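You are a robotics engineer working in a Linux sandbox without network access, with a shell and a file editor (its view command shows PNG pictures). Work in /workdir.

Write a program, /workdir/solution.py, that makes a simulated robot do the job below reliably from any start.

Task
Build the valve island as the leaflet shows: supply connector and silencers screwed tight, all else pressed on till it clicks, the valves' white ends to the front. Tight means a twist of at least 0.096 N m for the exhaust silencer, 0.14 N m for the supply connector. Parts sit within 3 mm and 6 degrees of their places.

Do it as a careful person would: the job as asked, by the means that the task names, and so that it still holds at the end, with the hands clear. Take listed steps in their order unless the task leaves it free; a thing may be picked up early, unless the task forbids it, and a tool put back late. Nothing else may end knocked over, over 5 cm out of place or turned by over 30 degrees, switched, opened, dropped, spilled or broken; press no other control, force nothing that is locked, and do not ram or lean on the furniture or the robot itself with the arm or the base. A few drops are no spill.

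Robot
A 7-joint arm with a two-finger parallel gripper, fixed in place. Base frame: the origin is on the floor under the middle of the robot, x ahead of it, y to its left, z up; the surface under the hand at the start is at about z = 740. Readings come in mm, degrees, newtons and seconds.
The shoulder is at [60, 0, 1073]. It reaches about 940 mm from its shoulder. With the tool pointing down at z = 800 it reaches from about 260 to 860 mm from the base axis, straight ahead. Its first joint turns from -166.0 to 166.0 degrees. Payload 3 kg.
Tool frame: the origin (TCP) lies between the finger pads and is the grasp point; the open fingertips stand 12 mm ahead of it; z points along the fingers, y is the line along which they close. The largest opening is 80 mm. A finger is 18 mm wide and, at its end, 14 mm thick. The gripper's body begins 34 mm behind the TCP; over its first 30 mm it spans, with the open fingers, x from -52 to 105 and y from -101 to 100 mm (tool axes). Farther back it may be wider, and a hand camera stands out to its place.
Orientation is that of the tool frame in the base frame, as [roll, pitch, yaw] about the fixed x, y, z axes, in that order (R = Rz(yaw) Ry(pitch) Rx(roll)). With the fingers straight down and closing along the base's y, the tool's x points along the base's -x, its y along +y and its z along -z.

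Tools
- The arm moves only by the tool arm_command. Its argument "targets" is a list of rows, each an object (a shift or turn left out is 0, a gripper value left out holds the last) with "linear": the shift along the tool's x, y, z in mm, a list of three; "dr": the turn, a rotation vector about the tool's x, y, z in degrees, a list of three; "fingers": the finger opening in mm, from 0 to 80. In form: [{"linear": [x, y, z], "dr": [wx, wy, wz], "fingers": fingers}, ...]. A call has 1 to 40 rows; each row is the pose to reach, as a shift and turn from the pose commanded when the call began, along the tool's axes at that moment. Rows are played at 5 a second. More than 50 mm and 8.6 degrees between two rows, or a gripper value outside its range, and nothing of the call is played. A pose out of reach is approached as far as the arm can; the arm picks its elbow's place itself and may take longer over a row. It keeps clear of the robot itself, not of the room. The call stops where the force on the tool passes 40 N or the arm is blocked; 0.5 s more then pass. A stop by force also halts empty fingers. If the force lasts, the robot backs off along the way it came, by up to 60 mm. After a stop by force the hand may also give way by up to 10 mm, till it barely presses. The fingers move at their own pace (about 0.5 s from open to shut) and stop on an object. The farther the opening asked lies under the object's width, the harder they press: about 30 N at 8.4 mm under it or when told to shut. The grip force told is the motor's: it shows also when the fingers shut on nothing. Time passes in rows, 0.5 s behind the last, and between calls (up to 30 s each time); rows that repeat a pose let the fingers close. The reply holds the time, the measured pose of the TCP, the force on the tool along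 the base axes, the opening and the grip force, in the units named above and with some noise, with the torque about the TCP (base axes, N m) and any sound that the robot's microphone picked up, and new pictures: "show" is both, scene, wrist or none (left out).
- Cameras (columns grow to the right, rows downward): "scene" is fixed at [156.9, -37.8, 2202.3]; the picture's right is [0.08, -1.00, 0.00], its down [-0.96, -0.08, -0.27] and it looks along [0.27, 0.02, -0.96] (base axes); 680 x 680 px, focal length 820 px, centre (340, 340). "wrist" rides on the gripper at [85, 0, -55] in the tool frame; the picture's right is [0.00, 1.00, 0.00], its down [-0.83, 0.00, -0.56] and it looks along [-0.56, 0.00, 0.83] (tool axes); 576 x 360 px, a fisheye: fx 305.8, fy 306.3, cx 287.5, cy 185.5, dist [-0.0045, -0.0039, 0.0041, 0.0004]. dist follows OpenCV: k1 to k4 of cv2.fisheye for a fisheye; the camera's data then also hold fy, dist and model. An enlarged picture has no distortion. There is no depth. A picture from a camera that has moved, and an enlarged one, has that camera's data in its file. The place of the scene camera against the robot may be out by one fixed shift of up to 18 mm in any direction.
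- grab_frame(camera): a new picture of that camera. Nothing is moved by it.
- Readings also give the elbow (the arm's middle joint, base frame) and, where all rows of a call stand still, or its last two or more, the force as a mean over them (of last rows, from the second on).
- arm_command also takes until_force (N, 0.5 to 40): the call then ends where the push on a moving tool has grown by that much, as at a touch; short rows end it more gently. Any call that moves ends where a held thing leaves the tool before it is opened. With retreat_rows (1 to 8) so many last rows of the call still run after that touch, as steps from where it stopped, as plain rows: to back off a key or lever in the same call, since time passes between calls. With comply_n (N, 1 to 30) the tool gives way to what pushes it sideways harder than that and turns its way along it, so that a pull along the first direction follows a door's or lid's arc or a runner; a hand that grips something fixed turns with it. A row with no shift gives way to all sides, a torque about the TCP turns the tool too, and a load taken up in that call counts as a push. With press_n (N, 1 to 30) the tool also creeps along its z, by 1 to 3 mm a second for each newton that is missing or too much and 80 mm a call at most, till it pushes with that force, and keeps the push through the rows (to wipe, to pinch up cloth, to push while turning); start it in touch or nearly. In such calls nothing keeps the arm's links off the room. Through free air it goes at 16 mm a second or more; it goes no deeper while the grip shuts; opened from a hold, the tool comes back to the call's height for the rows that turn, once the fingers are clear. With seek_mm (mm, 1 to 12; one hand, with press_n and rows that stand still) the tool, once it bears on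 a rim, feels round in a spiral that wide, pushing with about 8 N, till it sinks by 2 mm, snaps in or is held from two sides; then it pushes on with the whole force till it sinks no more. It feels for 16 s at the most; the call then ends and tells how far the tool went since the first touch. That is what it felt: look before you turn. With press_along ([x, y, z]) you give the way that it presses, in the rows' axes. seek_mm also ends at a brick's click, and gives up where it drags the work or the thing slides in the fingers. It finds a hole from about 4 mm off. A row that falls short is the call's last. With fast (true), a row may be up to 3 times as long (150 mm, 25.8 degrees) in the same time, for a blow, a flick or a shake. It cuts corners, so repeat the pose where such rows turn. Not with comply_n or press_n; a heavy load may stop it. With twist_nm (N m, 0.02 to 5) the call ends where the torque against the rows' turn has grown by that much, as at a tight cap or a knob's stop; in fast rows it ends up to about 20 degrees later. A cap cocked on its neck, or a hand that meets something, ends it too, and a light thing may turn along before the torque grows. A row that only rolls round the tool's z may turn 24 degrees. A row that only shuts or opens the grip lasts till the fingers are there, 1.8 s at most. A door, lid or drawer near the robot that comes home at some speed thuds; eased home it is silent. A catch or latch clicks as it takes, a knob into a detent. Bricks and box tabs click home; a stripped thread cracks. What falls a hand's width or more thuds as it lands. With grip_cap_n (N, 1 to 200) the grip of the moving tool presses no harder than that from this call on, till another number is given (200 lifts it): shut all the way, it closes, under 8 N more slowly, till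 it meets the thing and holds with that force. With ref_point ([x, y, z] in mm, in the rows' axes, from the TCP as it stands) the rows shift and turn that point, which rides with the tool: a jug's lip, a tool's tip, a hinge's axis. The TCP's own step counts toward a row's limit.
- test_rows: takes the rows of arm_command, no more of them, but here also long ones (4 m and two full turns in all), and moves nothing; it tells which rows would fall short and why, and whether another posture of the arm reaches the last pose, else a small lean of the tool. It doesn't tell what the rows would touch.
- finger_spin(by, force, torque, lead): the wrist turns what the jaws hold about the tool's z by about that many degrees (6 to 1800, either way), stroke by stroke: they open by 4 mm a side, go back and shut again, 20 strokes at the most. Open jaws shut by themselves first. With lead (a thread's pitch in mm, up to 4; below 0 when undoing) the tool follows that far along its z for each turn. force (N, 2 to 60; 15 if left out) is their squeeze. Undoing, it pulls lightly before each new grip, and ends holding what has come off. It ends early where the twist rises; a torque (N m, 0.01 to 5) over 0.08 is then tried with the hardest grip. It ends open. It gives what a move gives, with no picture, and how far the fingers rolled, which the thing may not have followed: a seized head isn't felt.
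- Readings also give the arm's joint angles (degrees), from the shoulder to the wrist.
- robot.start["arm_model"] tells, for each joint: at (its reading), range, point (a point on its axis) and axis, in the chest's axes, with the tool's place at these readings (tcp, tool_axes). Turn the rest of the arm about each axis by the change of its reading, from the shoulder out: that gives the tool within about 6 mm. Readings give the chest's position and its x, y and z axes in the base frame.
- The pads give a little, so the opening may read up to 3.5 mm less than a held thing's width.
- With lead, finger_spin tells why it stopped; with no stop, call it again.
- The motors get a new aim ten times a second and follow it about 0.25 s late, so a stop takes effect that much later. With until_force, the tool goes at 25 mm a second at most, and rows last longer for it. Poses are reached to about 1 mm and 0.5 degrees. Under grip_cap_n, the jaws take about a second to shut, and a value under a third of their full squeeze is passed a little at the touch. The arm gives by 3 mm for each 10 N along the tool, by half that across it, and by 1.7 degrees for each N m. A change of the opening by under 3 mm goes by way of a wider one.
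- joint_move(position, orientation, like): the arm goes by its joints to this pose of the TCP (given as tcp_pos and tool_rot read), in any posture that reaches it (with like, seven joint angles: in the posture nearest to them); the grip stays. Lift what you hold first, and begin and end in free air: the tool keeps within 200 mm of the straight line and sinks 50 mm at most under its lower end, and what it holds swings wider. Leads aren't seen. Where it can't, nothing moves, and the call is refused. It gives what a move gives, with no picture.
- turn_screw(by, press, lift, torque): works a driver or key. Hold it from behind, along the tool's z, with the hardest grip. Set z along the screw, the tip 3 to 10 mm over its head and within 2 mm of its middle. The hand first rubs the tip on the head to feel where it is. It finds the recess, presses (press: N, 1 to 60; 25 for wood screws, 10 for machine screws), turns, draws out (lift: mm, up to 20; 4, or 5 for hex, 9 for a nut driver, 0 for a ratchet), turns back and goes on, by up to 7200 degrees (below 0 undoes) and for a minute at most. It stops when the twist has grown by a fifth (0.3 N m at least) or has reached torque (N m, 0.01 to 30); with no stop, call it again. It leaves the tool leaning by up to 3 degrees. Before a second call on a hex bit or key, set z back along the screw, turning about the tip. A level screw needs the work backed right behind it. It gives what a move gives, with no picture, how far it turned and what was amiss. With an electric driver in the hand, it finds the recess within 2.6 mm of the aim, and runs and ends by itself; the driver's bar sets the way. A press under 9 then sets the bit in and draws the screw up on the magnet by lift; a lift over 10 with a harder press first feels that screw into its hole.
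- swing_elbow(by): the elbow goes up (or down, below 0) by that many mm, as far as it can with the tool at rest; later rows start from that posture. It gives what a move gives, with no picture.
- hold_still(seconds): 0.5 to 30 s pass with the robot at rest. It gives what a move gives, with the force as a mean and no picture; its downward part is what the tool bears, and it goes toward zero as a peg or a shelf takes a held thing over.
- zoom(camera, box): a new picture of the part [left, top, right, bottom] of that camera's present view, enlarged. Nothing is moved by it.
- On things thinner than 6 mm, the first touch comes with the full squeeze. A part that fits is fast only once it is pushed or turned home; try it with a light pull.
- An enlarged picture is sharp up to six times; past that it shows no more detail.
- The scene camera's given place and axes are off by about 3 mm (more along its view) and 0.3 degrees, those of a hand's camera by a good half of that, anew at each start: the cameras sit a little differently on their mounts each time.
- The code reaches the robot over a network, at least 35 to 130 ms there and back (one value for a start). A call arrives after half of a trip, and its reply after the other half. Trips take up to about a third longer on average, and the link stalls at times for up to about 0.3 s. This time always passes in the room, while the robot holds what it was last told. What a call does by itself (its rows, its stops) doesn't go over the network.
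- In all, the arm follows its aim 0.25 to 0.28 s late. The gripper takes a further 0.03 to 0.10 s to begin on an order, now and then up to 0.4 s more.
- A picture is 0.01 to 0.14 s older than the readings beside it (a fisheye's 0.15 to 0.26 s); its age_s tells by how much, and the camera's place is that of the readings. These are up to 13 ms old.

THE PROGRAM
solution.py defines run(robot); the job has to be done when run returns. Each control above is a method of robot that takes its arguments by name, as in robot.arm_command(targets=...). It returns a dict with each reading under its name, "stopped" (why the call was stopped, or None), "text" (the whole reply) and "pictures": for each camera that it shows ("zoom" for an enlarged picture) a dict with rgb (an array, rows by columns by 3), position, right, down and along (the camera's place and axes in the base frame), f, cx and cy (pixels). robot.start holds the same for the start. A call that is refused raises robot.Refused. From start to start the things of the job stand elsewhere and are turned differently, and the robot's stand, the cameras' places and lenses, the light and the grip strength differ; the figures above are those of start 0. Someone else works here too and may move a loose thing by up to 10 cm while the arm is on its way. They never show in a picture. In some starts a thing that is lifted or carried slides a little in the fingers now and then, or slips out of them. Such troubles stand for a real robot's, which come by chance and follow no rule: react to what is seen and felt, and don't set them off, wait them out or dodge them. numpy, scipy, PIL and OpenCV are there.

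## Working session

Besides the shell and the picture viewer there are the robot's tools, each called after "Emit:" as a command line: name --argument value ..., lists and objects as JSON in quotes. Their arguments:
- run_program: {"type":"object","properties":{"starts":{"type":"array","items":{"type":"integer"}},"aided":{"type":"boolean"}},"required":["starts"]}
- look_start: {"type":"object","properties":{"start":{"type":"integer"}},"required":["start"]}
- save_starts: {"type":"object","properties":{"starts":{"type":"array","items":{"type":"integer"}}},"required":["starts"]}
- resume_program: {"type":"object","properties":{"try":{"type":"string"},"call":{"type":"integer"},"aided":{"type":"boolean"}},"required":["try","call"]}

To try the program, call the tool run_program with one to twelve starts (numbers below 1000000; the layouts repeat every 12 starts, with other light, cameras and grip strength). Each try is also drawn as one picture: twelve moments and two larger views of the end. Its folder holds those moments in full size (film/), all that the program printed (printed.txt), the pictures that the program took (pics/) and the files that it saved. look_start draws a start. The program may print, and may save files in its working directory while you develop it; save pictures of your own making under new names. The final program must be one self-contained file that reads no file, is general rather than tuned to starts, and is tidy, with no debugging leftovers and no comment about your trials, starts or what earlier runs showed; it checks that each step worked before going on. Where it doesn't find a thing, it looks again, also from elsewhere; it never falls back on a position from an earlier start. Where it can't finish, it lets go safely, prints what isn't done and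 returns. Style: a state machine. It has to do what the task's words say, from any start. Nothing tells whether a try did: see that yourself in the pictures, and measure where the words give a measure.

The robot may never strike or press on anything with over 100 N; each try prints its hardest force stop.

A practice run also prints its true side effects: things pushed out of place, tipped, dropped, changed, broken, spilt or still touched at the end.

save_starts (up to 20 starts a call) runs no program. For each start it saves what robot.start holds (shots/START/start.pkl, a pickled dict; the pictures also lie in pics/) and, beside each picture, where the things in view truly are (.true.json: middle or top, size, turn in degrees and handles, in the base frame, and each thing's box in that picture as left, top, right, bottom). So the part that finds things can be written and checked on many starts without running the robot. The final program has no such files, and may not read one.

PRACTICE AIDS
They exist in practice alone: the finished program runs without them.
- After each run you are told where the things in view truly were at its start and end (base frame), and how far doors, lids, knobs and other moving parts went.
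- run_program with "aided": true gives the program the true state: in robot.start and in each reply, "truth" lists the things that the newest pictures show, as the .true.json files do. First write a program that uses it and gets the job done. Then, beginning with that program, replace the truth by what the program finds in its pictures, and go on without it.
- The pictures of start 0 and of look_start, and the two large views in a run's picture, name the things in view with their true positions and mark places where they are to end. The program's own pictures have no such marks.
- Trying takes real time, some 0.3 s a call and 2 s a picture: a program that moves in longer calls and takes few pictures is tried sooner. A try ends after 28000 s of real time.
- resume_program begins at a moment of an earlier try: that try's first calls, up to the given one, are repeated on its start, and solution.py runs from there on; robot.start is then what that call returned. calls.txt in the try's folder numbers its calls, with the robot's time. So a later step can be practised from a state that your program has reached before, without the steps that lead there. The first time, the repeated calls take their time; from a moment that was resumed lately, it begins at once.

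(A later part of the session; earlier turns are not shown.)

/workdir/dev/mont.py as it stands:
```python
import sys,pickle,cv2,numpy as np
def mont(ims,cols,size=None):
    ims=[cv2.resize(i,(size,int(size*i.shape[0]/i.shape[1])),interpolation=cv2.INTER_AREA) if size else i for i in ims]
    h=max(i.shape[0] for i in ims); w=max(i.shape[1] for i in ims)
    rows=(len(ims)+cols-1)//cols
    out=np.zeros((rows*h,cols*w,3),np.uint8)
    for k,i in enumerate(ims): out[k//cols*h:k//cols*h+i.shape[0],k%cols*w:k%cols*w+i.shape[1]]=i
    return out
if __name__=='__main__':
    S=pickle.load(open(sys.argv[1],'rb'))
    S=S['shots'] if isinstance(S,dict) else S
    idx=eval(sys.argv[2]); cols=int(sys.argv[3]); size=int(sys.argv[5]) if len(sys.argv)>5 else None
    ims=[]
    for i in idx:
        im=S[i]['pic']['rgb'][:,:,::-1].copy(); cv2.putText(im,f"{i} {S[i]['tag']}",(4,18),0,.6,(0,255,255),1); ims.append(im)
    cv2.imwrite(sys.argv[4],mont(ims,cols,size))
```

```bash
cd /workdir; cat dev/src/45_room.py dev/src/50_arm.py dev/src/60_plan.py
```

```text
# ---------------------------------------------------------------- what stands on the table

SURE = 0.48     # the score from which a part counts as seen


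class Box:
    def __init__(self, pose, *spans):
        spans = np.array(spans, float)
        self.pose, self.half = pose @ shift(*spans.mean(1)), np.ptp(spans, axis=1) / 2

    @property
    def corners(self):
        return moved(self.pose, list(itertools.product(*zip(-self.half, self.half))))

    def crossed(self, a, b):
        """Whether the straight line between the two points passes through the box."""
        a, b = moved(inv(self.pose), [a, b])
        shares = (np.array([-self.half, self.half]) - a) / np.where(abs(b - a) < 1e-6, 1e-6, b - a)
        return max(shares.min(0).max(), 0) < min(shares.max(0).min(), 1)


def bounds(thing):
    return Box(thing.pose, *zip(thing.kind.corners.min(0), thing.kind.corners.max(0)))


def clearance(boxes, others):
    """The least gap between two sets of boxes; below 0 where they overlap."""
    a, b = np.array([box.pose for box in boxes])[:, None], np.array([box.pose for box in others])[None]
    axes_a, axes_b = np.broadcast_arrays(a[..., :3, :3].swapaxes(2, 3), b[..., :3, :3].swapaxes(2, 3))
    crossed = np.cross(axes_a[:, :, :, None], axes_b[:, :, None]).reshape(len(boxes), len(others), 9, 3)
    crossed = np.where(norm(crossed, axis=3, keepdims=True) > 0.01, unit(crossed), UP)
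    axes = np.concatenate([axes_a, axes_b, crossed], 2)
    gaps = abs(axes @ (a - b)[..., :3, 3:])
    gaps -= abs(axes @ a[..., :3, :3]) @ np.array([box.half for box in boxes])[:, None, :, None]
    gaps -= abs(axes @ b[..., :3, :3]) @ np.array([box.half for box in others])[None, :, :, None]
    return float(gaps.max(2).min())


class Room:
    """The manifold, the leaflet, the trays and the parts, as last seen."""
    LEAFLET_WIDTH, LEAFLET_HEIGHT, LEAFLET_LEAN = 420.0, 300.0, 18.0

    def __init__(self, manifold):
        self.manifold = manifold
        self.table = manifold[2, 3] - DECK
        self.top = Box(shift(z=self.table), (-2000, 2000), (-2000, 2000), (-50, 0))
        self.body = Box(manifold, (-57, 60), (-147, 147), (-DECK, 0))
        self.feet = Box(manifold, (-57, 60), (-166, 166), (-DECK, 7 - DECK))
        self.sockets = Box(manifold, (25, 55), (-81, 81), (0, 6))
        self.leaflet, self.trays = [], []
        self.loose, self.fitted = [], []

    def obstacles(self, near=None, but=None):
        """All as boxes, the table first; of the parts only those near a point, if one is given."""
        things = [bounds(thing) for thing in self.loose + self.fitted
                  if thing is not but and (near is None or norm(thing.centre - near) < 220)]
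        return [self.top, self.body, self.feet, self.sockets] + self.leaflet + self.trays + things

    def free_spots(self, thing):
        """Open places on the table within easy reach, the best first."""
        obstacles, spots = self.obstacles(but=thing)[1:], []
        for x, y in itertools.product(range(-300, 100, 30), range(-420, 421, 30)):
            spot = moved(self.manifold, [x, y, -DECK])
            out = norm((spot - SHOULDER)[:2])
            if 380 < out < 640:
                gap = clearance([Box(placed(self.manifold, spot), (-1, 1), (-1, 1), (0, 60))], obstacles)
                if gap > 50:
                    spots.append((max(0, 110 - gap) + 0.4 * abs(out - 500) + 0.08 * norm(spot - thing.centre), spot))
        spots.sort(key=lambda entry: entry[0])
        best = []
        for _, spot in spots:
            if all(norm(spot - other) > 80 for other in best):
                best.append(spot)
        return best

    def plan_view(self, views, images, height, cell):
        """The mean of the views' images as they fall on a level plane, on a grid in the manifold's frame."""
        grid = np.stack(np.meshgrid(np.arange(-400, 400, cell), np.arange(-650, 650, cell), height - DECK,
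                                    indexing='ij'), -1)[:, :, 0]
        points = moved(self.manifold, grid)
        total = count = 0
        for view, image in zip(views, images):
            pixels = view.project(points)
            seen = view.shows(pixels) * sample(view.clear * (1 - view.cover([self.body.corners], 2)), pixels)
            total, count = total + seen * sample(image, pixels), count + seen
        return np.float32(total / np.maximum(count, 1)), grid

    def find_leaflet(self, views):
        """Its foot is the nearest long straight line on the table behind the manifold."""
        edges = []
        for view in views:
            step = cv2.morphologyEx(np.log(view.level[..., 1] + 0.05), cv2.MORPH_GRADIENT, np.ones((3, 3)))
            patches = np.maximum(view.colour['slate'], view.colour['black'])
            patches = cv2.dilate(cv2.erode(patches, np.ones((5, 5))), np.ones((17, 17)))
            edges.append(np.float32((step > 0.07) & (patches < 0.5)))
        image, grid = self.plan_view(views, edges, 0, 2.0)
        middle, lines = (image.shape[1] / 2, image.shape[0] / 2), []
        for yaw in np.arange(-25, 25.1, 0.5):
            turned = cv2.warpAffine(image, cv2.getRotationMatrix2D(middle, -yaw, 1), image.shape[::-1])
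            share = cv2.blur(turned, (int(self.LEAFLET_WIDTH / 2), 1), borderType=cv2.BORDER_CONSTANT)
            lines += [(share[row].max(), yaw, grid[row, share[row].argmax()]) for row in range(len(share))
                      if grid[row, 0, 0] > 70 and share[row].max() > 0.6]
        if not lines:
            return False
        nearest = min(foot[0] for _, _, foot in lines)
        _, yaw, foot = max((line for line in lines if line[2][0] < nearest + 6), key=lambda line: line[0])
        pose = self.manifold @ turn(z=yaw) @ shift(*foot) @ turn(y=self.LEAFLET_LEAN)
        half = self.LEAFLET_WIDTH / 2 + 8
        self.leaflet = [Box(pose, (-5, 60), (-half, half), (0, self.LEAFLET_HEIGHT))]
        return True

    def find_trays(self, views):
        """The wide grey patch is the valves' shallow tray, any other a rack."""
        images = [view.colour['slate'] * (1 - view.cover([box.corners for box in self.leaflet])) for view in views]
        self.trays = []
        for height, shallow in ((8, True), (18, False)):
            image, grid = self.plan_view(views, images, height, 2.0)
            mask = cv2.morphologyEx(np.uint8(image > 0.4), cv2.MORPH_OPEN, np.ones((3, 3)))
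            for contour in cv2.findContours(mask, cv2.RETR_EXTERNAL, cv2.CHAIN_APPROX_SIMPLE)[0]:
                corners = grid[contour[:, 0, 1], contour[:, 0, 0], :2]
                middle, size, yaw = cv2.minAreaRect(np.float32(corners))
                if not 80 < min(size) <= max(size) < 300 or (max(size) > 208) != shallow:
                    continue
                pose = self.manifold @ shift(*middle, -DECK) @ turn(z=yaw)
                x, y = np.array(size) / 2 + 1.5
                if shallow:
                    self.trays += [Box(pose, xs, ys, (0, height)) for side in (-1, 1) for xs, ys in (
                        ((side * (x - 7), side * x), (-y, y)), ((-x, x), (side * (y - 7), side * y)))]
                self.trays.append(Box(pose, (-x, x), (-y, y), (0, 5 if shallow else height)))

    def fixed_colours(self, view, colour):
        """The mask of what has this colour and is no loose part."""
        hulls = [box.corners for box in self.leaflet] + [bounds(thing).corners for thing in self.fitted]
        if colour in ('green', 'brown'):
            hulls += [Box(self.manifold, (-24, 24), (y - 9, y + 9), (0, 6 if colour == 'brown' else 0)).corners
                      for y in STATIONS]
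        if colour == 'black':
            foot = np.array([[x, y, z] for x in (-57, 60) for y, z in ((146, 0), (146, -DECK), (166, 5 - DECK), (166, -DECK))])
            hulls += [self.sockets.corners] + [moved(self.manifold, foot * [1, side, 1]) for side in (-1, 1)]
        return view.cover(hulls, 2)

    def find_parts(self, views, known=()):
        """All loose parts that the views show, beyond those known."""
        found = list(known)
        tried = []
        for kind in KINDS:
            patches = []
            for view in views:
                mask = np.uint8(view.colour[kind.colour] > 0.5) * view.clear * (1 - self.fixed_colours(view, kind.colour))
                if kind is COIL:
                    mask = cv2.morphologyEx(mask, cv2.MORPH_OPEN, np.ones((5, 5)))
                count, labels, stats, _ = cv2.connectedComponentsWithStats(mask)
                patches += [(view, np.argwhere(labels == k)[:, ::-1]) for k in range(1, count) if stats[k, 4] > 15]
            for view, pixels in sorted(patches, key=lambda patch: -len(patch[1])):
                for _ in range(3):
                    explained = view.cover([bounds(thing).corners for thing in found], 3)
                    pixels = pixels[explained[pixels[:, 1], pixels[:, 0]] == 0]
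                    if not len(pixels):
                        break
                    point = view.onto(pixels[norm(pixels - pixels.mean(0), axis=1).argmin()], self.table + 22)
                    area = len(pixels) / view.scale(point) ** 2
                    if not kind.patch[0] < area < kind.patch[1] or not self.in_reach(point) \
                            or any(kind is other and norm(point - spot) < 8 for other, spot in tried):
                        break
                    tried.append((kind, point))
                    showing = sorted((other for other in views if other.sees(point, 12)), key=lambda other: -other.scale(point))
                    thing = locate(showing[:3], kind, point, self.table) if showing else None
                    if not thing or thing.score < SURE or any(norm(thing.centre - other.centre) < 11 for other in found):
                        break
                    found.append(thing)
        return found[len(known):]

    def update(self, views, sure=None):
        """Takes in new pictures: drops the parts that they plainly don't show, and adds those that are new."""
        def gone(thing):
            if sure and norm(thing.centre - sure.centre) < 11:
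                return True
            around = self.obstacles(thing.centre, thing)[1:]
            showing = [view for view in views if view.sees(thing.centre, 25)
                       and not any(box.crossed(thing.centre, view.eye) for box in around)]
            return bool(showing) and max(likeness([view], thing) for view in showing) < 0.3

        self.loose = [thing for thing in self.loose if not gone(thing)] + ([sure] if sure else [])
        self.loose += self.find_parts(views, self.loose)

    @staticmethod
    def in_reach(point):
        return 200 < norm((point - SHOULDER)[:2]) < 930

# ---------------------------------------------------------------- the arm

SHOULDER = np.array([60.0, 0.0, 1073.0])
REACH = 708.0
ROLL_MIDDLE, ROLL_SPAN = 45.0, 150.0     # headings that the last joint allows, against the arm's bearing


def roll(tool):
    """The tool's heading against the arm's bearing, in the last joint's range."""
    return wrap(split(tool)[1] - bearing(tool[:3, 3] - SHOULDER), ROLL_MIDDLE)


def reach(tool):
    """How far the wrist stands from the shoulder."""
    flange = tool[:3, 3] - 207 * tool[:3, 2] - SHOULDER
    along = flange @ tool[:3, 2]
    return math.hypot(along, norm(flange - along * tool[:3, 2]) - 88)


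def drawn_in(tool, by):
    """The same attitude, nearer to the robot."""
    return shift(*-by * unit((tool[:3, 3] - SHOULDER) * [1, 1, 0])) @ tool


def hand(tool, opening):
    """The fingers, the gripper's body, the camera and the wrist as boxes."""
    half = opening / 2
    boxes = [Box(tool, (-9, 9), (side * half, side * (half + 14)), (-8, 12)) for side in (-1, 1)]
    boxes += [Box(tool, (-11, 11), (side * half, side * (half + 27)), (-34, -8)) for side in (-1, 1)]
    return boxes + [Box(tool, *spans) for spans in (
        ((-23, 23), (-103, 103), (-100, -34)), ((-54, 110), (-22, 22), (-100, -48)),
        ((-33, 33), (-103, 103), (-100, -64)), ((-55, 55), (-55, 55), (-270, -100)))]


def between(start, end, step=45.0, twist=8.0):
    """Poses along the straight line, rolling the way round that the last joint allows."""
    (slant0, heading0), (slant1, _) = split(start), split(end)
    spin = roll(end) - roll(start) + wrap(bearing(end[:3, 3] - SHOULDER) - bearing(start[:3, 3] - SHOULDER))
    if norm(rotvec(inv(start) @ end)) < 25:
        spin = wrap(spin)
    way = end[:3, 3] - start[:3, 3]
    count = max(1, math.ceil(max(norm(way) / step, math.hypot(spin, norm(slant1 - slant0)) * 1.05 / twist)))
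    if norm(slant1 - slant0) > 5:
        count = max(count, math.ceil((abs(spin) + norm(slant1 - slant0)) / twist))
    return [shift(*start[:3, 3] + way * t) @ turn(*slant0 + (slant1 - slant0) * t) @ turn(z=heading0 + spin * t) @ DOWN
            for t in np.arange(1, count + 1) / count]


class Arm:
    """Keeps the latest readings and turns poses in the base frame into rows."""

    def __init__(self, robot):
        self.robot = robot
        self.heard = ''
        self.note(robot.start)

    def note(self, reply):
        self.pose = shift(*reply['tcp_pos'])
        self.pose[:3, :3] = Rotation.from_euler('xyz', reply['tool_rot'], degrees=True).as_matrix()
        self.gap = reply['finger_gap']
        self.force = np.array(reply.get('mean force', reply['wrist_force']), float)
        self.torque = np.array(reply['torque'], float)
        self.stopped = reply['stopped'] or ''
        self.heard += str(reply.get('heard', ''))
        return reply

    @property
    def point(self):
        return self.pose[:3, 3].copy()

    def rows(self, poses, fingers=None):
        steps = [inv(self.pose) @ pose for pose in poses]
        grip = {} if fingers is None else {'fingers': float(np.clip(fingers, 0, 80))}
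        return [dict(linear=step[:3, 3].tolist(), dr=rotvec(step).tolist(), **grip) for step in steps]

    def reaches(self, stops):
        """Whether the arm can go through these poses, one after the other."""
        poses = [self.pose]
        for stop in stops:
            poses += between(poses[-1], stop, 300, 30)
        return 'would fall short' not in self.robot.test_rows(targets=self.rows(poses[1:41]))

    def play(self, poses, fingers=None, **options):
        """Runs through the poses; False if the arm was stopped on the way."""
        while poses:
            count = 1
            while count < min(len(poses), 40) and norm(rotvec(inv(self.pose) @ poses[count])) < 165:
                count += 1
            self.note(self.robot.arm_command(targets=self.rows(poses[:count], fingers), **options))
            if self.stopped:
                return False
            poses = poses[count:]
            if poses:
                poses = between(self.pose, poses[0])[:-1] + poses
        return True

    def move(self, pose, step=45.0, fingers=None, **options):
        return self.play(between(self.pose, pose, step) + [pose], fingers, **options)

    def grip(self, opening, rows=2):
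        self.note(self.robot.arm_command(targets=[dict(fingers=float(np.clip(opening, 0, 80)))] * rows))



# ---------------------------------------------------------------- planning

@dataclass
class Grip:
    cost: float
    hold: np.ndarray        # the tool in the part's frame
    width: float            # of the part between the pads
    skew: float             # by how much more it stands out, if it is taken askew
    opening: float = 0.0


@dataclass
class Plan:
    """How a part is taken and where it goes: to its seat, or to a free spot for a new grip."""
    cost: float
    grip: Grip
    goal: np.ndarray        # the part's pose at the end
    release: float
    seated: bool


def way_out(tool):
    """Upward, along the pads."""
    return unit(UP - tool[:3, 1] * tool[2, 1])


def stance(tool, width, spares, obstacles, least):
    """What it costs to stand there with the fingers open round this width, and the best opening for it."""
    span, turned = reach(tool), roll(tool)
    best = math.inf, width
    if span < REACH and abs(turned - ROLL_MIDDLE) < ROLL_SPAN:
        cost = 0.2 * max(0, span - 680) + 0.01 * abs(turned - 20) + 0.06 * angle(tool[:3, 2], -UP)
        for rank, spare in enumerate(spares):
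            gap = clearance(hand(tool, width + spare), obstacles)
            if gap >= least:
                best = min(best, (cost + 1.5 * rank + max(0, 6 - gap), width + spare))
            if gap > 6 or gap < -12:
                break
    return best


def grips(thing, awkward):
    """The ways to grip a part as it lies; the awkward ones are off its middle or askew."""
    kind, upright = thing.kind, thing.tilt < 35
    up = thing.pose[2, :3]
    asides = (-4.5, 0, 4.5) if awkward else (0,)
    skews = (-26, -13, 0, 13, 26) if awkward and kind.boxy else (0,)
    places = list(itertools.product((0, 3, 6), (0,)) if upright else itertools.product((-8, -4, 0, 4), (0, 5, 9, 12)))
    for headings, width, breadth in kind.faces:
        if not kind.boxy and 35 < thing.tilt < 145:
            headings, breadth = (bearing(up), bearing(-up)), 0
        face = np.array([[u, 0, z] for u in np.linspace(-breadth, breadth, breadth + 1) for z in np.arange(*kind.flank)])
        for heading, lean in itertools.product(headings, range(-180, 180, 10)):
            attitude = turn(z=heading) @ DOWN @ turn(y=lean)
            if abs(up @ attitude[:3, 1]) > 0.45 or angle(attitude[:3, 2], -up) > (42 if upright else 62):
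                continue
            rise = unit(up - attitude[:3, 1] * (up @ attitude[:3, 1]))
            for (off, lift), aside in itertools.product(places, asides):
                height = kind.grip + off if thing.tilt < 145 else off + 8
                hold = placed(attitude, height * UP + lift * rise + aside * np.cross(rise, attitude[:3, 1]))
                touch = moved(inv(hold) @ turn(z=heading), face)[:, ::2]
                touch = touch[(abs(touch[:, 0]) <= 8.5) & (touch[:, 1] >= -7.5) & (touch[:, 1] <= 11.5)]
                extent = norm(np.ptp(touch, axis=0)) if len(touch) else 0
                cost = 0.3 * abs(off) + 0.5 * max(0, 14 - extent) + 0.03 * abs(lean) + 0.4 * abs(aside)
                for skew in skews if extent >= 7 else ():
                    if not skew or width < 30:
                        slope = math.radians(abs(skew))
                        wider = width / math.cos(slope) + (18 + 2 * abs(aside)) * math.tan(slope) - width
                        about = shift(*kind.centre) @ turn(*up * skew) @ shift(*-kind.centre)
                        yield Grip(cost + 0.3 * abs(skew), about @ hold, width, wider)


def seatings(room, thing, seat, picks):
    """The plans that bring the part straight to its seat. What is screwed must be held on the tool's axis."""
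    kind, around = thing.kind, room.obstacles(seat[:3, 3], thing)
    fit = [grip for grip in picks if not grip.skew and angle(grip.hold[:3, 2], -UP) < (1 if kind.twist else 31)
           and not (kind.twist and norm(grip.hold[:2, 3]) > 0.5)]
    for grip in fit[:80]:
        spins = range(0, 360, kind.symmetry) if kind.boxy else np.arange(-90, 91, 30) - split(grip.hold)[1]
        for goal in (seat @ turn(z=spin) for spin in spins):
            strain, release = stance(goal @ grip.hold, grip.width, (10, 6, 3), around, 0.2)
            yield Plan(grip.cost + strain + 0.1 * angle(grip.hold[:3, 2], -UP), grip, goal, release, True)


def relays(room, thing, picks, rests):
    """The plans that set the part down on a free spot, in one of these attitudes."""
    for spot in room.free_spots(thing)[:2]:
        around = room.obstacles(spot, thing)
        for rest in rests:
            fit = [grip for grip in picks if abs((rest @ grip.hold)[2, 1]) < 0.1
                   and angle((rest @ grip.hold)[:3, 2], -UP) < 62]
            for grip, yaw in itertools.product(fit[:70], range(-180, 180, 30)):
                goal = placed(room.manifold, spot) @ turn(z=yaw) @ rest
                goal = shift(z=room.table - Thing(thing.kind, goal).lowest) @ goal
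                strain, release = stance(goal @ grip.hold, grip.width + grip.skew, (16,), around, 1.5)
                yield Plan(grip.cost + strain + 0.01 * abs(yaw) * thing.kind.boxy, grip, goal, release, False)


def plans(room, thing, seat):
    """Ways to get the part on, the best first: to its seat if it can be, else upright to a free spot, else there at all."""
    def best(options, count, limit=math.inf):
        return sorted((plan for plan in options if plan.cost < limit), key=lambda plan: plan.cost)[:count]

    around = room.obstacles(thing.centre, thing)
    for awkward in (False, True):
        picks = list(grips(thing, awkward))
        for grip in picks:
            strain, grip.opening = stance(thing.pose @ grip.hold, grip.width + grip.skew, (16, 11, 7), around, 1.5)
            grip.cost += strain
        picks = best(picks, 1000)
        yield from best(seatings(room, thing, seat, picks), 12, 30)
        yield from best(relays(room, thing, picks, [turn()]), 40)
    if thing.tilt > 35:
        yield from best(relays(room, thing, picks, [turn(x=90), turn(x=-90), turn(y=90), turn(y=-90)]), 40)


def aimed(point, heading, slope, distance, off=0.0):
    """The tool's pose that sets the camera so far from the point, looking down on it at this angle from the plumb.

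    The point then lies by off degrees toward the top of the picture."""
    tool = tool_at((0, 0, 0), heading, 34.2 - slope - off)
    ray = moved(turn(z=heading) @ turn(y=-slope), -UP)
    return placed(tool, point - distance * ray - (tool @ MOUNT)[:3, 3])


def viewpoints(room, thing, distance=195.0):
    """Two poses from which the hand camera sees the part well, from different sides."""
    point = thing.centre
    around = room.obstacles(point, thing)
    marks = [point + UP * rise for rise in (-6, 4, 12)]
    options = []
    for heading, (slope, off) in itertools.product(range(-90, 121, 30), ((12, 12), (24, 10), (36, 0), (50, -5))):
        tool = aimed(point, bearing(point - SHOULDER) + heading, slope, distance, off)
        if reach(tool) < REACH - 5 and clearance(hand(tool, 80), around) > 20:
            eye = (tool @ MOUNT)[:3, 3]
            hidden = np.mean([any(box.crossed(mark, eye) for box in around[1:]) for mark in marks])
            options.append((10 * hidden + abs(heading) / 60 + abs(slope - 26) / 12, tool, eye))
    pairs = [(a[0] + b[0] + 0.3 * max(0, 24 - angle(a[2] - point, b[2] - point)), a[1], b[1])
             for a, b in itertools.combinations(options, 2)]
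    if not pairs:
        return viewpoints(room, thing, distance + 40) if distance < 350 else []
    return min(pairs, key=lambda pair: pair[0])[1:]


def route(room, start, end, opening, held=None):
    """Stops on a clear way: up, across and down, drawn in toward the robot where the leaflet asks for it."""
    obstacles = room.obstacles()
    best = None
    for cruise, back in ((115, 0), (150, 0), (115, 60), (150, 60), (150, 130), (200, 130), (260, 180)):
        first, last = (shift(*way_out(pose) * max(0, room.table + cruise - pose[2, 3])) @ pose for pose in (start, end))
        stops = [first] + [drawn_in(pose, back) if back and reach(pose) > 480 else pose for pose in (first, last)] + [last]
        while max(map(reach, stops)) > REACH + 4:
            stops = [drawn_in(pose, 5) if reach(pose) > REACH + 4 else pose for pose in stops]
        poses = [pose for a, b in zip(stops, stops[1:]) for pose in between(a, b, 30, 10)]
        gap = min(clearance(hand(pose, opening) + ([bounds(Thing(held.kind, pose @ held.pose))] if held else []), obstacles)
                  for pose in poses)
        if best is None or gap > best[0] + 1:
            best = gap, stops + [end]
        if gap > 10:
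            break
    return best[1]
```

```bash
cd /workdir; cat dev/src/80_job.py; cat dev/dbg.py dev/mk.sh dev/lg.sh
```

```text
# ---------------------------------------------------------------- the job

@dataclass
class Step:
    kind: Kind
    place: str
    foot: tuple             # where the part's foot ends, in the manifold's frame
    done: bool = False
    tries: int = 0


def leaflet_steps():
    steps = [Step(CONNECTOR, 'the supply port', (0, 122, -10)),
             Step(SILENCER, 'the rear exhaust port', (30, -122, -9)),
             Step(SILENCER, 'the front exhaust port', (-28, -122, -9))]
    for kind, stations, x, z in ((COVER, [3], 0, 0), (SINGLE, [2, 4], 0, 0), (DOUBLE, [1, 5], 0, 0),
                                 (COIL, [1, 2, 4, 5], 40, 0), (FITTING, [1, 2, 4, 5], -41, -10)):
        steps += [Step(kind, f'station {n}', (x, STATIONS[n - 1], z)) for n in stations]
    return steps


class Job:
    """The state machine. Each state is a method that returns the next one."""
    TRIES = 12          # picks and searches that one step may take

    def __init__(self, robot):
        self.robot, self.arm = robot, Arm(robot)
        self.steps = leaflet_steps()
        self.mount, self.table_colour, self.room = MOUNT, None, None
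        self.survey_views, self.close_views, self.surveys = [], [], 0
        self.step = self.thing = self.plan = self.held = None

    def run(self):
        state, refusals = self.find_manifold, 0
        while state and refusals < 10:
            try:
                state = state()
            except self.robot.Refused as refusal:
                print('A move was refused:', refusal)
                state, refusals = self.let_go if self.table_colour is not None else None, refusals + 1
        missing = [f'{step.kind.name} on {step.place}' for step in self.steps if not step.done]
        print('Not done: ' + ', '.join(missing) if missing else 'The valve island is built.')

    # -- looking and moving

    def look(self, point=None, radius=1000.0):
        """An enlarged picture of what lies round the point, or the widest one."""
        point = moved(self.arm.pose @ MOUNT, 200 * UP) if point is None else point
        reply = self.robot.zoom(camera='wrist', box=zoom_box(self.arm.pose, point, radius))
        view = View(reply['pictures']['zoom'], self.arm.pose, self.arm.gap, self.mount)
        return view if self.table_colour is None else view.develop(self.table_colour)

    def travel(self, pose, opening=None):
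        """Goes to a pose by a clear way; False if the arm was stopped."""
        poses = [self.arm.pose]
        for stop in route(self.room, self.arm.pose, pose, max(self.arm.gap, opening or 0), self.held):
            if norm(stop - poses[-1]) > 0.01:
                poses += between(poses[-1], stop, 30 if self.held else 45)
        return self.arm.play(poses[1:] + [pose], opening)

    def overlook(self, point, heading, slope, distance):
        """A wide picture from high up."""
        pose = aimed(point, heading, slope, distance)
        while reach(pose) > REACH - 10 or clearance(hand(pose, 80), self.room.obstacles()) < 25 and reach(pose) > 400:
            pose = drawn_in(pose, 10)
        self.travel(pose, 80)
        return self.look()

    def lower(self, pose, heights, force):
        """Comes down toward a pose in steps, each making good the last one's miss; False at a touch."""
        return all(self.arm.move(shift(*way_out(pose) * height) @ pose, 5, until_force=force) for height in heights)

    def rise(self, by, **options):
        return self.arm.move(shift(*way_out(self.arm.pose) * by) @ self.arm.pose, 12, **options)

    def release(self):
        """Takes the load off, opens the fingers and draws them off the part."""
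        if self.arm.force[2] > 2:
            self.rise(0.3 * self.arm.force[2])
        self.arm.grip(self.plan.release, 3)
        self.held = None
        self.rise(35)

    @property
    def seat(self):
        return self.room.manifold @ shift(*self.step.foot)

    @property
    def gripping(self):
        return -4.5 < self.arm.gap - self.plan.grip.width < 5 + self.plan.grip.skew

    @property
    def short(self):
        """How far the held part still stands over its goal."""
        return (self.arm.pose @ self.held.pose)[2, 3] - self.plan.goal[2, 3]

    # -- getting to know the table

    def find_manifold(self):
        scene, table = self.robot.start['pictures']['scene'], 740.0
        middle = scene['position'] + scene['along'] * (table - scene['position'][2]) / scene['along'][2]
        for side, out in itertools.product((0, 20, -20, 40, -40, 60, -60), (440, 330)):
            heading = bearing(middle - SHOULDER) + side
            self.arm.move(tool_at(moved(shift(*SHOULDER) @ turn(z=heading), [out, 0, -40]), heading, 10), fingers=80)
            manifold = spot_manifold(self.look(), table + DECK)
            if manifold is not None:
                self.room = Room(manifold)
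                return self.survey
        print('The manifold was not found.')
        return None

    def survey(self):
        """Wide pictures of the whole table, each time from other places."""
        manifold, variant = self.room.manifold, self.surveys % 3
        across = np.array([-390, -130, 130, 390] if variant == 0 else [-480, -240, 0, 240, 480])
        rows = [((-130, 19, 330), (110, 29, 360)), ((-230, 12, 330), (50, 14, 330)), ((-170, 22, 360), (170, 26, 380))][variant]
        heading = bearing(manifold[:3, 0]) + (0, 35, -35)[variant]
        self.survey_views = [self.overlook(moved(manifold, [x, y * way, -20]), heading, slope, distance)
                             for (x, slope, distance), way in zip(rows, (1, -1)) for y in across]
        self.surveys += 1
        if self.table_colour is not None:
            return self.take_stock
        self.table_colour = np.median([view.rgb[100:300].reshape(-1, 3) for view in self.survey_views[:4]], (0, 1))
        self.room.find_leaflet([view.develop(self.table_colour) for view in self.survey_views])
        return self.calibrate

    def calibrate(self):
        """Measures the manifold's pose and the camera's mount: by sight from all sides, the height by a light touch."""
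        manifold, views = self.room.manifold, []
        for side, heading, slope in ((-70, 0, 14), (0, 75, 34), (70, 0, 14), (0, 0, 49), (0, -75, 34)):
            pose = aimed(moved(manifold, [0, side, 0]), bearing(manifold[:3, 0]) + heading, slope, 200)
            if clearance(hand(pose, 80), self.room.obstacles()) > 15:
                self.travel(pose, 80)
                views.append(self.look(manifold[:3, 3], 95))
        views += [view for view in self.survey_views if view.sees(manifold[:3, 3])]
        self.mount, manifold, miss = calibrate(views, manifold)
        if miss > 0.7:
            self.table_colour = None
            return self.find_manifold if self.surveys < 3 else None
        touch = tool_at(moved(manifold, [-5, 97, 12]), bearing(manifold[:3, 0]))
        self.travel(shift(z=25) @ touch, 0)
        if not self.lower(touch, (7,), 3) or not self.arm.move(shift(z=-7) @ touch, 0.7, until_force=3):
            self.arm.play([self.arm.pose] * 5, press_n=3)
            height = self.arm.point[2] - 12
            if abs(height - manifold[2, 3]) < 5:
                self.mount, manifold, _ = calibrate(views, shift(z=height - manifold[2, 3]) @ manifold, felt=True)
        self.rise(30)
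        self.room = Room(manifold)
        for view in self.survey_views:
            view.remount(self.mount)
        return self.take_stock

    def take_stock(self):
        room, views = self.room, self.survey_views
        if not room.leaflet and not room.find_leaflet(views) and self.surveys < 3:
            return self.survey
        room.find_trays(views)
        room.loose = room.find_parts(views)
        self.survey_views = []
        return self.next_step

    # -- one part

    def next_step(self):
        self.step = next((step for step in self.steps if not step.done and step.tries < self.TRIES), None)
        if not self.step:
            return self.inspect
        things = [thing for thing in self.room.loose if thing.kind is self.step.kind]
        self.step.tries += 1 if things else 3
        if not things:
            return self.survey
        self.thing = min(things, key=lambda thing: norm(thing.centre - self.seat[:3, 3]) + 400 * thing.failures)
        return self.examine

    def examine(self):
        """Looks at the part closely from two sides, and at what stands round it."""
        room, old = self.room, self.thing
        self.close_views = []
        for pose in viewpoints(room, old):
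            self.travel(pose, 80)
            self.close_views.append(self.look(old.centre, 65))
        room.loose.remove(old)
        if not self.close_views:
            return self.next_step
        self.thing = locate(self.close_views, old.kind, old.centre, room.table)
        if min(likeness([view], self.thing) for view in self.close_views) < 0.25 or self.thing.score < SURE \
                or any(norm(self.thing.centre - other.centre) < 11 for other in room.fitted):
            self.thing = old
            return self.search
        self.thing.failures = old.failures
        room.update(self.close_views, self.thing)
        return self.choose_grip

    def search(self):
        """Looks round the place where a part was lost."""
        point = placed(self.thing.pose, self.thing.centre * [1, 1, 0] + UP * self.room.table)[:3, 3]
        heading = bearing(point - SHOULDER)
        self.room.update([self.overlook(point, heading + side, 20, 300) for side in (-40, 40)])
        return self.next_step

    def choose_grip(self):
        for self.plan in plans(self.room, self.thing, self.seat):
            tools = self.thing.pose @ self.plan.grip.hold, self.plan.goal @ self.plan.grip.hold
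            if self.arm.reaches([shift(z=rise) @ tool for tool in tools for rise in (40, 0, 40)]):
                return self.pick
        self.thing.failures += 1
        return self.next_step

    def pick(self):
        arm, room, thing, plan = self.arm, self.room, self.thing, self.plan
        thing.failures += 1
        tool = thing.pose @ plan.grip.hold
        if not self.travel(shift(*way_out(tool) * 40) @ tool, plan.grip.opening):
            return self.let_go
        view = self.look(thing.centre, 42)
        if likeness([view], thing) < 0.3:
            return self.examine
        pose, _ = fit_edges(self.close_views + [view] * 2, thing.kind, thing.pose, [1, 1, 0.3, 0.3, 0.3, 2 * thing.kind.boxy + 0.01], (1.5, 0.8))
        thing.pose = pose
        if not self.lower(thing.pose @ plan.grip.hold, (16, 7, 0), 7):
            return self.let_go
        arm.grip(0, 3)
        if not self.gripping:
            return self.let_go
        self.held = self.feel_hold()
        room.loose.remove(thing)
        self.rise(14, until_force=15)
        if not self.gripping or arm.stopped:
            room.loose.append(thing)
            return self.let_go
        return self.carry

    def feel_hold(self):
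        """The part's pose in the fingers, which have centred and squared it, made exact by a picture."""
        tool, kind, hold = self.arm.pose, self.thing.kind, self.plan.grip.hold
        held = inv(tool) @ self.thing.pose
        if self.plan.grip.skew:
            return Thing(kind, held)
        held = swing(held[:3, :3] @ hold[:3, 1], [0, 1, 0]) @ held
        held = shift(y=-held[1, 3]) @ held
        view = self.look(moved(tool @ held, kind.centre), 36)
        way = way_out(tool)
        frame = tool.copy()
        frame[:3, :3] = np.column_stack([np.cross(tool[:3, 1], way), tool[:3, 1], way])
        pose, _ = fit_edges([view], kind, tool @ held, [0.5, 0.1, 0.05, 0.2, 0.3, 0.2], (1.5, 0.8, 0.6), frame)
        self.as_seen = locate_held(view, kind, inv(tool) @ pose)
        return Thing(kind, inv(tool) @ pose)

    def check_hold(self):
        """Follows a part that has slid in the fingers; False if it no longer sits well enough."""
        kind = self.held.kind
        seen = locate_held(self.look(moved(self.arm.pose @ self.held.pose, kind.centre), 36), kind, self.as_seen.pose)
        slide = seen.pose @ inv(self.as_seen.pose)
        if norm(seen.centre - self.as_seen.centre) > 0.8 or abs(rotvec(slide)[1]) > 2:
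            self.held, self.as_seen = Thing(kind, slide @ self.held.pose), seen
        return seen.score > 0.3

    def carry(self):
        tool = self.plan.goal @ inv(self.held.pose)
        above = shift(z=55 if self.plan.seated else 30) @ tool
        if not self.travel(above) or not self.gripping:
            return self.let_go
        if not self.plan.grip.skew:
            self.check_hold()
        if not self.plan.seated:
            return self.set_down
        return self.screw if self.held.kind.twist else self.press

    def line_up(self):
        """Brings the part down to just over its seat; False if it touched something on the way."""
        tool = self.plan.goal @ inv(self.held.pose)
        entry = self.held.kind.entry - self.step.foot[2]
        return self.lower(tool, entry + np.array([20, 12, 6, 2]), 6) and self.gripping

    def sink(self, depth, force):
        """Goes straight down till the part stands this far over its goal or the push has grown to the force."""
        self.arm.move(shift(z=depth) @ self.plan.goal @ inv(self.held.pose), 1.2, until_force=force)

    def feel_in(self, force):
        self.arm.play([self.arm.pose] * 2, press_n=force, seek_mm=3, press_along=(-self.arm.pose[2, :3]).tolist())

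    def press(self):
        arm = self.arm
        if not self.line_up():
            return self.let_go
        arm.heard = ''
        self.sink(-4, 12)
        if 'snap' not in arm.heard and self.gripping:
            self.feel_in(18)
        if 'snap' not in arm.heard:
            return self.let_go
        self.release()
        return self.confirm

    def screw(self):
        arm, kind = self.arm, self.held.kind
        if not self.line_up():
            return self.let_go
        self.sink(1, 5)
        if self.short > 7.5:
            self.feel_in(8)
        if self.short > 7.5 or not self.gripping:
            return self.let_go
        for _ in range(9):
            arm.note(self.robot.finger_spin(by=360, force=15, torque=kind.twist, lead=1.5))
            if arm.stopped:
                break
        tight = 'torque' in arm.stopped
        self.held = None
        arm.grip(self.plan.grip.width + 16)
        self.rise(35)
        return self.confirm if tight else self.search

    def set_down(self):
        tool = self.plan.goal @ inv(self.held.pose)
        if self.lower(tool, (14, 6), 4):
            self.sink(-3, 3)
        thing = Thing(self.held.kind, self.arm.pose @ self.held.pose)
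        self.release()
        self.room.loose.append(thing)
        self.thing = thing
        self.step.tries += 1
        return self.examine if self.step.tries < self.TRIES else self.next_step

    def let_go(self):
        """After a mishap: backs off, puts down what the fingers still hold, and looks for the part again."""
        arm = self.arm
        if self.held and self.gripping:
            self.rise(40, until_force=15)
            spots = self.room.free_spots(Thing(self.held.kind, arm.pose @ self.held.pose))
            if spots and self.plan.seated and self.gripping:
                self.plan.goal, self.plan.seated = placed(self.plan.goal, spots[0]), False
                self.plan.release = self.plan.grip.width + 16
                return self.carry
        lost = self.held and Thing(self.held.kind, arm.pose @ self.held.pose)
        self.held = None
        if self.plan:
            arm.grip(self.plan.grip.opening, 3)
        self.rise(40)
        if lost:
            self.thing = lost
            return self.search
        return self.next_step

    def seen_seated(self, views, step):
        """Whether the pictures show the step's part in its place."""
        seat = self.room.manifold @ shift(*step.foot)
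        starts = [seat @ turn(z=spin) for spin in ((0, 20, 40) if step.kind.twist else (0,))]
        pose, support = max((fit_edges(views, step.kind, start, [1, 1, 1, 1, 1, 8 if step.kind.twist else 1], (2.5, 1.5, 0.8))
                             for start in starts), key=lambda fit: fit[1])
        thing = Thing(step.kind, pose, support)
        thing.score = 0.6 * likeness(views, thing) + 0.6 * support
        return thing if norm(pose[:3, 3] - seat[:3, 3]) < 2.5 and thing.score > 0.35 else None

    def confirm(self):
        self.thing = Thing(self.step.kind, self.seat)
        self.arm.grip(60)
        if not self.seen_seated([self.look(self.thing.centre, 42)], self.step):
            return self.search
        self.step.done = True
        self.room.fitted.append(self.thing)
        return self.next_step

    def inspect(self):
        """A last look at the whole island, which leaves the hand clear of it."""
        manifold = self.room.manifold
        self.overlook(manifold[:3, 3], bearing(manifold[:3, 0]), 25, 330)
        return None


def run(robot):
    Job(robot).run()


# ================= development logging
import pickle, time
_S = dict(shots=[], t=0.0, truth=None, state='', job=None)
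def _f(a, n=1): return np.round(np.asarray(a, float), n).tolist()
def _log(*a): print(f"{_S['t']:6.0f}", *a)
def _true(kind, point):
    c = [t for t in (_S['truth'] or []) if t['name'] == kind.name]
    return min(c, key=lambda t: norm(np.array(t['centre']) - point)) if c else None
def _err(th):
    t = _true(th.kind, th.centre)
    if not t: return ''
    sy = th.kind.symmetry
    dy = (bearing(th.pose[:3, 0]) - t['yaw'] - 90 + sy / 2) % sy - sy / 2 if th.kind.boxy else 0
    return f"err{_f(th.centre - t['centre'])} dyaw {dy:.1f} tilt {th.tilt:.1f}/{t['tilt']}"
class _Robot:
    def __init__(s, r): s._r = r; s.start = r.start; s.Refused = r.Refused
    def __getattr__(s, n):
        f = getattr(s._r, n)
        def g(**k):
            rep = f(**k); _S['t'] = rep.get('time_s', _S['t']); j = _S['job']
            if n == 'zoom':
                _S['truth'] = rep.get('truth'); p = dict(rep['pictures']['zoom']); p['rgb'] = cv2.imencode('.png', p['rgb'])[1]
                _S['shots'].append(dict(tag=_S['state'], pic=p, tool=j.arm.pose.copy(), gap=j.arm.gap, truth=rep.get('truth'), t=_S['t'], mount=j.mount,
                    kind=j.step and j.step.kind.name, held=j.held and j.held.pose, thing=j.thing and j.thing.pose, hold=j.plan and j.plan.grip.hold, M=j.room and j.room.manifold, table=j.table_colour))
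            elif n == 'test_rows':
                if 'would fall short' in rep: _log('   short:', rep['would fall short'][:90])
            elif rep.get('stopped') or rep.get('heard') or n == 'finger_spin' or 'seek_mm' in k or 'press_n' in k:
                _log('   >', n[:4], {a: b for a, b in k.items() if a not in ('targets', 'press_along')}, '|', (rep.get('stopped') or '')[:70], '|', rep.get('heard', ''), '| p', rep['tcp_pos'], 'F', rep['wrist_force'], 'T', rep['torque'], 'gap', rep['finger_gap'], rep.get('fingers rolled', ''), rep['text'][-230:] if 'seek_mm' in k else '')
            return rep
        return g
def _wrap(name, after=None, state=True):
    f = getattr(Job, name)
    def g(j, *a, **k):
        if state: _S['state'] = name
        c = time.process_time(); r = f(j, *a, **k)
        extra = after(j, r, *a) if after else ''
        if extra is not None: _log(name, '->', getattr(r, '__name__', r if isinstance(r, bool) else ''), f'({time.process_time() - c:.1f}s #{len(_S["shots"])})', extra)
        return r
    g.__name__ = name
    setattr(Job, name, g)
def _inM(j, p): return _f(moved(inv(j.room.manifold), p))
def _off(j):
    e = inv(j.plan.goal) @ j.arm.pose @ j.held.pose; M = j.room.manifold[:3, :3].T @ j.plan.goal[:3, :3]
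    return f"off {_f(M @ e[:3, 3], 2)} rot {_f(M @ rotvec(e))} F {_f(j.arm.force)} gap {j.arm.gap}"
def _heldtxt(j, th):
    return f"held c{_f(th.centre, 2)} r{_f(rotvec(th.pose @ j.plan.grip.hold))} s{th.score:.2f}"
for _n in ('find_manifold', 'survey', 'search', 'pick', 'carry', 'press', 'screw', 'set_down', 'let_go', 'confirm', 'inspect'): _wrap(_n)
_wrap('calibrate', lambda j, r: f"M {_f(j.room.manifold[:3, 3], 2)} {bearing(j.room.manifold[:3, 0]):.2f} mount {_f((inv(MOUNT) @ j.mount)[:3, 3], 2)}")
_wrap('take_stock', lambda j, r: ' '.join(f"{t.kind.name[:4]}{t.score:.2f}" for t in j.room.loose) + f" n={len(j.room.loose)}")
_wrap('next_step', lambda j, r: j.step and f"=== {j.step.kind.name} {j.step.place} try {j.step.tries}")
_wrap('examine', lambda j, r: f"{_inM(j, j.thing.centre)} tilt {j.thing.tilt:.0f} s{j.thing.score:.2f} {_err(j.thing)} loose {len(j.room.loose)}")
def _plan(j, r):
    p = j.plan
    if r.__name__ != 'pick': return ''
    a, b = j.thing.pose @ p.grip.hold, p.goal @ p.grip.hold
    return f"cost {p.cost:.1f} seated {p.seated} w {p.grip.width} open {p.grip.opening} rel {p.release} at {_f(p.grip.hold[:3, 3])} lean {angle(p.grip.hold[:3, 2], -UP):.0f} roll {roll(a):.0f}/{roll(b):.0f} reach {reach(a):.0f}/{reach(b):.0f}"
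_wrap('choose_grip', _plan)
_wrap('feel_hold', lambda j, r: f"{_heldtxt(j, r)} pre {_f(moved(inv(j.arm.pose), j.thing.centre), 2)} free {'' if j.plan.grip.skew else _heldtxt(j, j.as_seen)} gap {j.arm.gap} F {_f(j.arm.force)} {_err(Thing(r.kind, j.arm.pose @ r.pose))}", False)
_lh = locate_held
def locate_held(*a):
    _S['lh'] = _lh(*a); return _S['lh']
_wrap('check_hold', lambda j, r: f"seen {_heldtxt(j, _S['lh'])} {'SLID' if j.as_seen is _S['lh'] else ''} {_err(Thing(j.held.kind, j.arm.pose @ j.held.pose))}", False)
for _n in ('line_up', 'sink', 'feel_in'): _wrap(_n, lambda j, r, *a: _off(j), False)
_wrap('seen_seated', lambda j, r, v, st: f"{_f(np.array(_inM(j, r.pose[:3, 3])) - st.foot)} s{r.score:.2f} {_err(r)}" if r else 'NOT SEEN', False)
def run(robot):
    t0 = time.time(); j = Job(_Robot(robot)); _S['job'] = j
    try: j.run()
    finally:
        pickle.dump(_S['shots'], open('shots.pkl', 'wb'))
        print('\n' * 3 + ' ' * 1400); print('real', round(time.time() - t0), 'sim', round(_S['t']), 'done', sum(s.done for s in j.steps), 'tries', [s.tries for s in j.steps])
cd /workdir; cat dev/src/*.py dev/dbg.py $@ > solution.py; python3 -c "import solution"
# usage: lg.sh run from to
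awk -v a=$2 -v b=$3 '$1+0>=a && $1+0<=b' runs/$1/printed.txt | grep -v '^ *$' | sed 's/stopped in row/row/; s/the force on the tool changed by as much as was aske*d*/touch/; s/, /,/g; s/  */ /g; s/ -> /->/' | uniq -f1 | cut -c1-${4:-230}
```

```bash
cd /workdir; cat dev/base.py dev/c10.py; ls dev runs runs/010_start33 | head -100
```

```text
import glob,pickle,os,sys,time
for f in sorted(glob.glob('/workdir/dev/src/*.py')):
    exec(compile(open(f).read(),f,'exec'))
sys.path.insert(0,'/workdir/dev')
from mont import mont
TRUE_M={0:(586,-10,0),1:(586,40,0),2:(492,478,45),3:(527.5,442.7,45),4:(586,-10,0),5:(586,-60,0),6:(456.7,442.7,45),7:(527.5,442.7,45),8:(492,407.4,45),9:(562.8,407.4,45),10:(492,478,45),11:(421.3,478,45)}
def trueM(s):
    x,y,a=TRUE_M[s%12]; return shift(x,y,770)@turn(z=a)
def load(s,run='008'):
    return pickle.load(open(f'/workdir/runs/{run}_start{s}/shots.pkl','rb'))
CAL=pickle.load(open('/workdir/dev/cal.pkl','rb'))
def views(s):
    D=load(s); mount,M=CAL[s]
    return [View(x['pic'],x['tool'],x['gap'],mount) for x in D['shots']],M,D
def tpose(t):
    return shift(*t['centre'])@turn(z=t['yaw']+90)@shift(z=-t['size'][2]/2)
def draw(im,v,kind,pose,k=1,off=(0,0),col=(0,255,255)):
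    eye=moved(inv(pose),v.eye)
    for sd in kind.pieces:
        e=sd.edges; f=((eye-e[:,:1])*e[:,2:]).sum(2)>0
        p=e[f[:,0]!=f[:,1],0]
        for o in kind.pieces:
            if o is not sd: p=p[~o.hides(p,eye)]
        for q in (v.project(moved(pose,p))+0.5-off)*k-0.5:
            cv2.circle(im,tuple(np.round(q).astype(int)),1 if k>2 else 0,col,-1)
def crop(v,P,r=32,size=400):
    c=v.project(P); h=int(r*v.focus/v.depth(P)); off=np.round(c).astype(int)-h
    A=cv2.copyMakeBorder(v.rgb,600,600,600,600,cv2.BORDER_CONSTANT)
    im=A[off[1]+600:off[1]+600+2*h,off[0]+600:off[0]+600+2*h,::-1]
    k=size/(2*h)
    return cv2.resize(im,(size,size),interpolation=cv2.INTER_CUBIC),k,off
exec(open('/workdir/dev/base.py').read())
if not os.path.exists('dev/rooms.pkl'):
    out={}
    for s in range(12,24):
        V,M,D=views(s); V=V[5:13]
        tab=np.median(np.concatenate([v.rgb[100:300].reshape(-1,3) for v in V[:4]]),0)
        for v in V: v.develop(tab)
        R=Room(M); R.find_leaflet(V); R.find_trays(V); L=R.find_parts(V)
        out[s]=(M,R.leaflet,R.trays,[(t.kind.name,t.pose) for t in L])
    pickle.dump(out,open('dev/rooms.pkl','wb'))
RO=pickle.load(open('dev/rooms.pkl','rb')); KN={k.name:k for k in KINDS}
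def room(s):
    M,l,t,L=RO[s]; R=Room(M); R.leaflet,R.trays=l,t; R.loose=[Thing(KN[n],p) for n,p in L]; return R,M
if __name__=='__main__':
  for s in eval(sys.argv[1]):
    R,M=room(s); out=[]
    for st in leaflet_steps():
        seat=M@shift(*st.foot); th=min((t for t in R.loose if t.kind is st.kind),key=lambda t:norm(t.centre-seat[:3,3]))
        p=next(plans(R,th,seat),None)
        if p is None:
            H=[(g.cost,g.hold,g.width) for g in grips(th,True)]; ob=R.obstacles(th.centre,th)
            rows=sorted(((round(clearance(hand(th.pose@h,w+7),ob),1),round(reach(th.pose@h)),round(roll(th.pose@h)),w,round(angle((th.pose@h)[:3,2],-UP))) for c,h,w in H if reach(th.pose@h)<725),reverse=True)
            print(s,st.kind.name,moved(inv(M),th.centre).round(),'r',round(norm((th.centre-SHOULDER)[:2])),'yaw',round(wrap(bearing(th.pose[:3,0])-bearing(th.centre-SHOULDER))),'tilt',round(th.tilt),len(H),rows[:5],len(R.free_spots(th)))
        elif not p.seated or p.cost>12: out.append(f"{st.kind.name[:4]}:{'D' if p.seated else 'R'} c{p.cost:.0f} l{angle(p.grip.hold[:3,2],-UP):.0f} w{p.grip.width}/{p.grip.opening}/{p.release} at{p.grip.hold[:3,3].round()} k{p.grip.skew:.0f} s{angle((th.pose@p.grip.hold)[:3,2],-UP):.0f} r{reach(th.pose@p.grip.hold):.0f}")
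        R.loose.remove(th); R.fitted.append(Thing(st.kind,seat))
    if len(sys.argv)>2: print(s,' | '.join(out))
dev:
an1.py
base.py
c1.py
c10.py
c2.py
c3.py
c4.py
c5.py
c6.py
c7.py
c8.py
c9.py
cal.pkl
cal1.py
cal2.py
cal4.pkl
dbg.py
e1.py
e2.py
e3.py
e4.py
e5.py
e6.py
lg.sh
lib0.py
mk.sh
mont.py
ov.py
rooms.pkl
src

runs:
002_start4
003_start4
004_start4
005_start4
006_start4
007_start0
007_start6
008_start12
008_start13
008_start14
008_start15
008_start16
008_start17
008_start18
008_start19
008_start20
008_start21
008_start22
008_start23
009_start12
010_start24
010_start33

runs/010_start33:
calls.txt
film
film.png
pics
printed.txt
shots.pkl
solution.py
```

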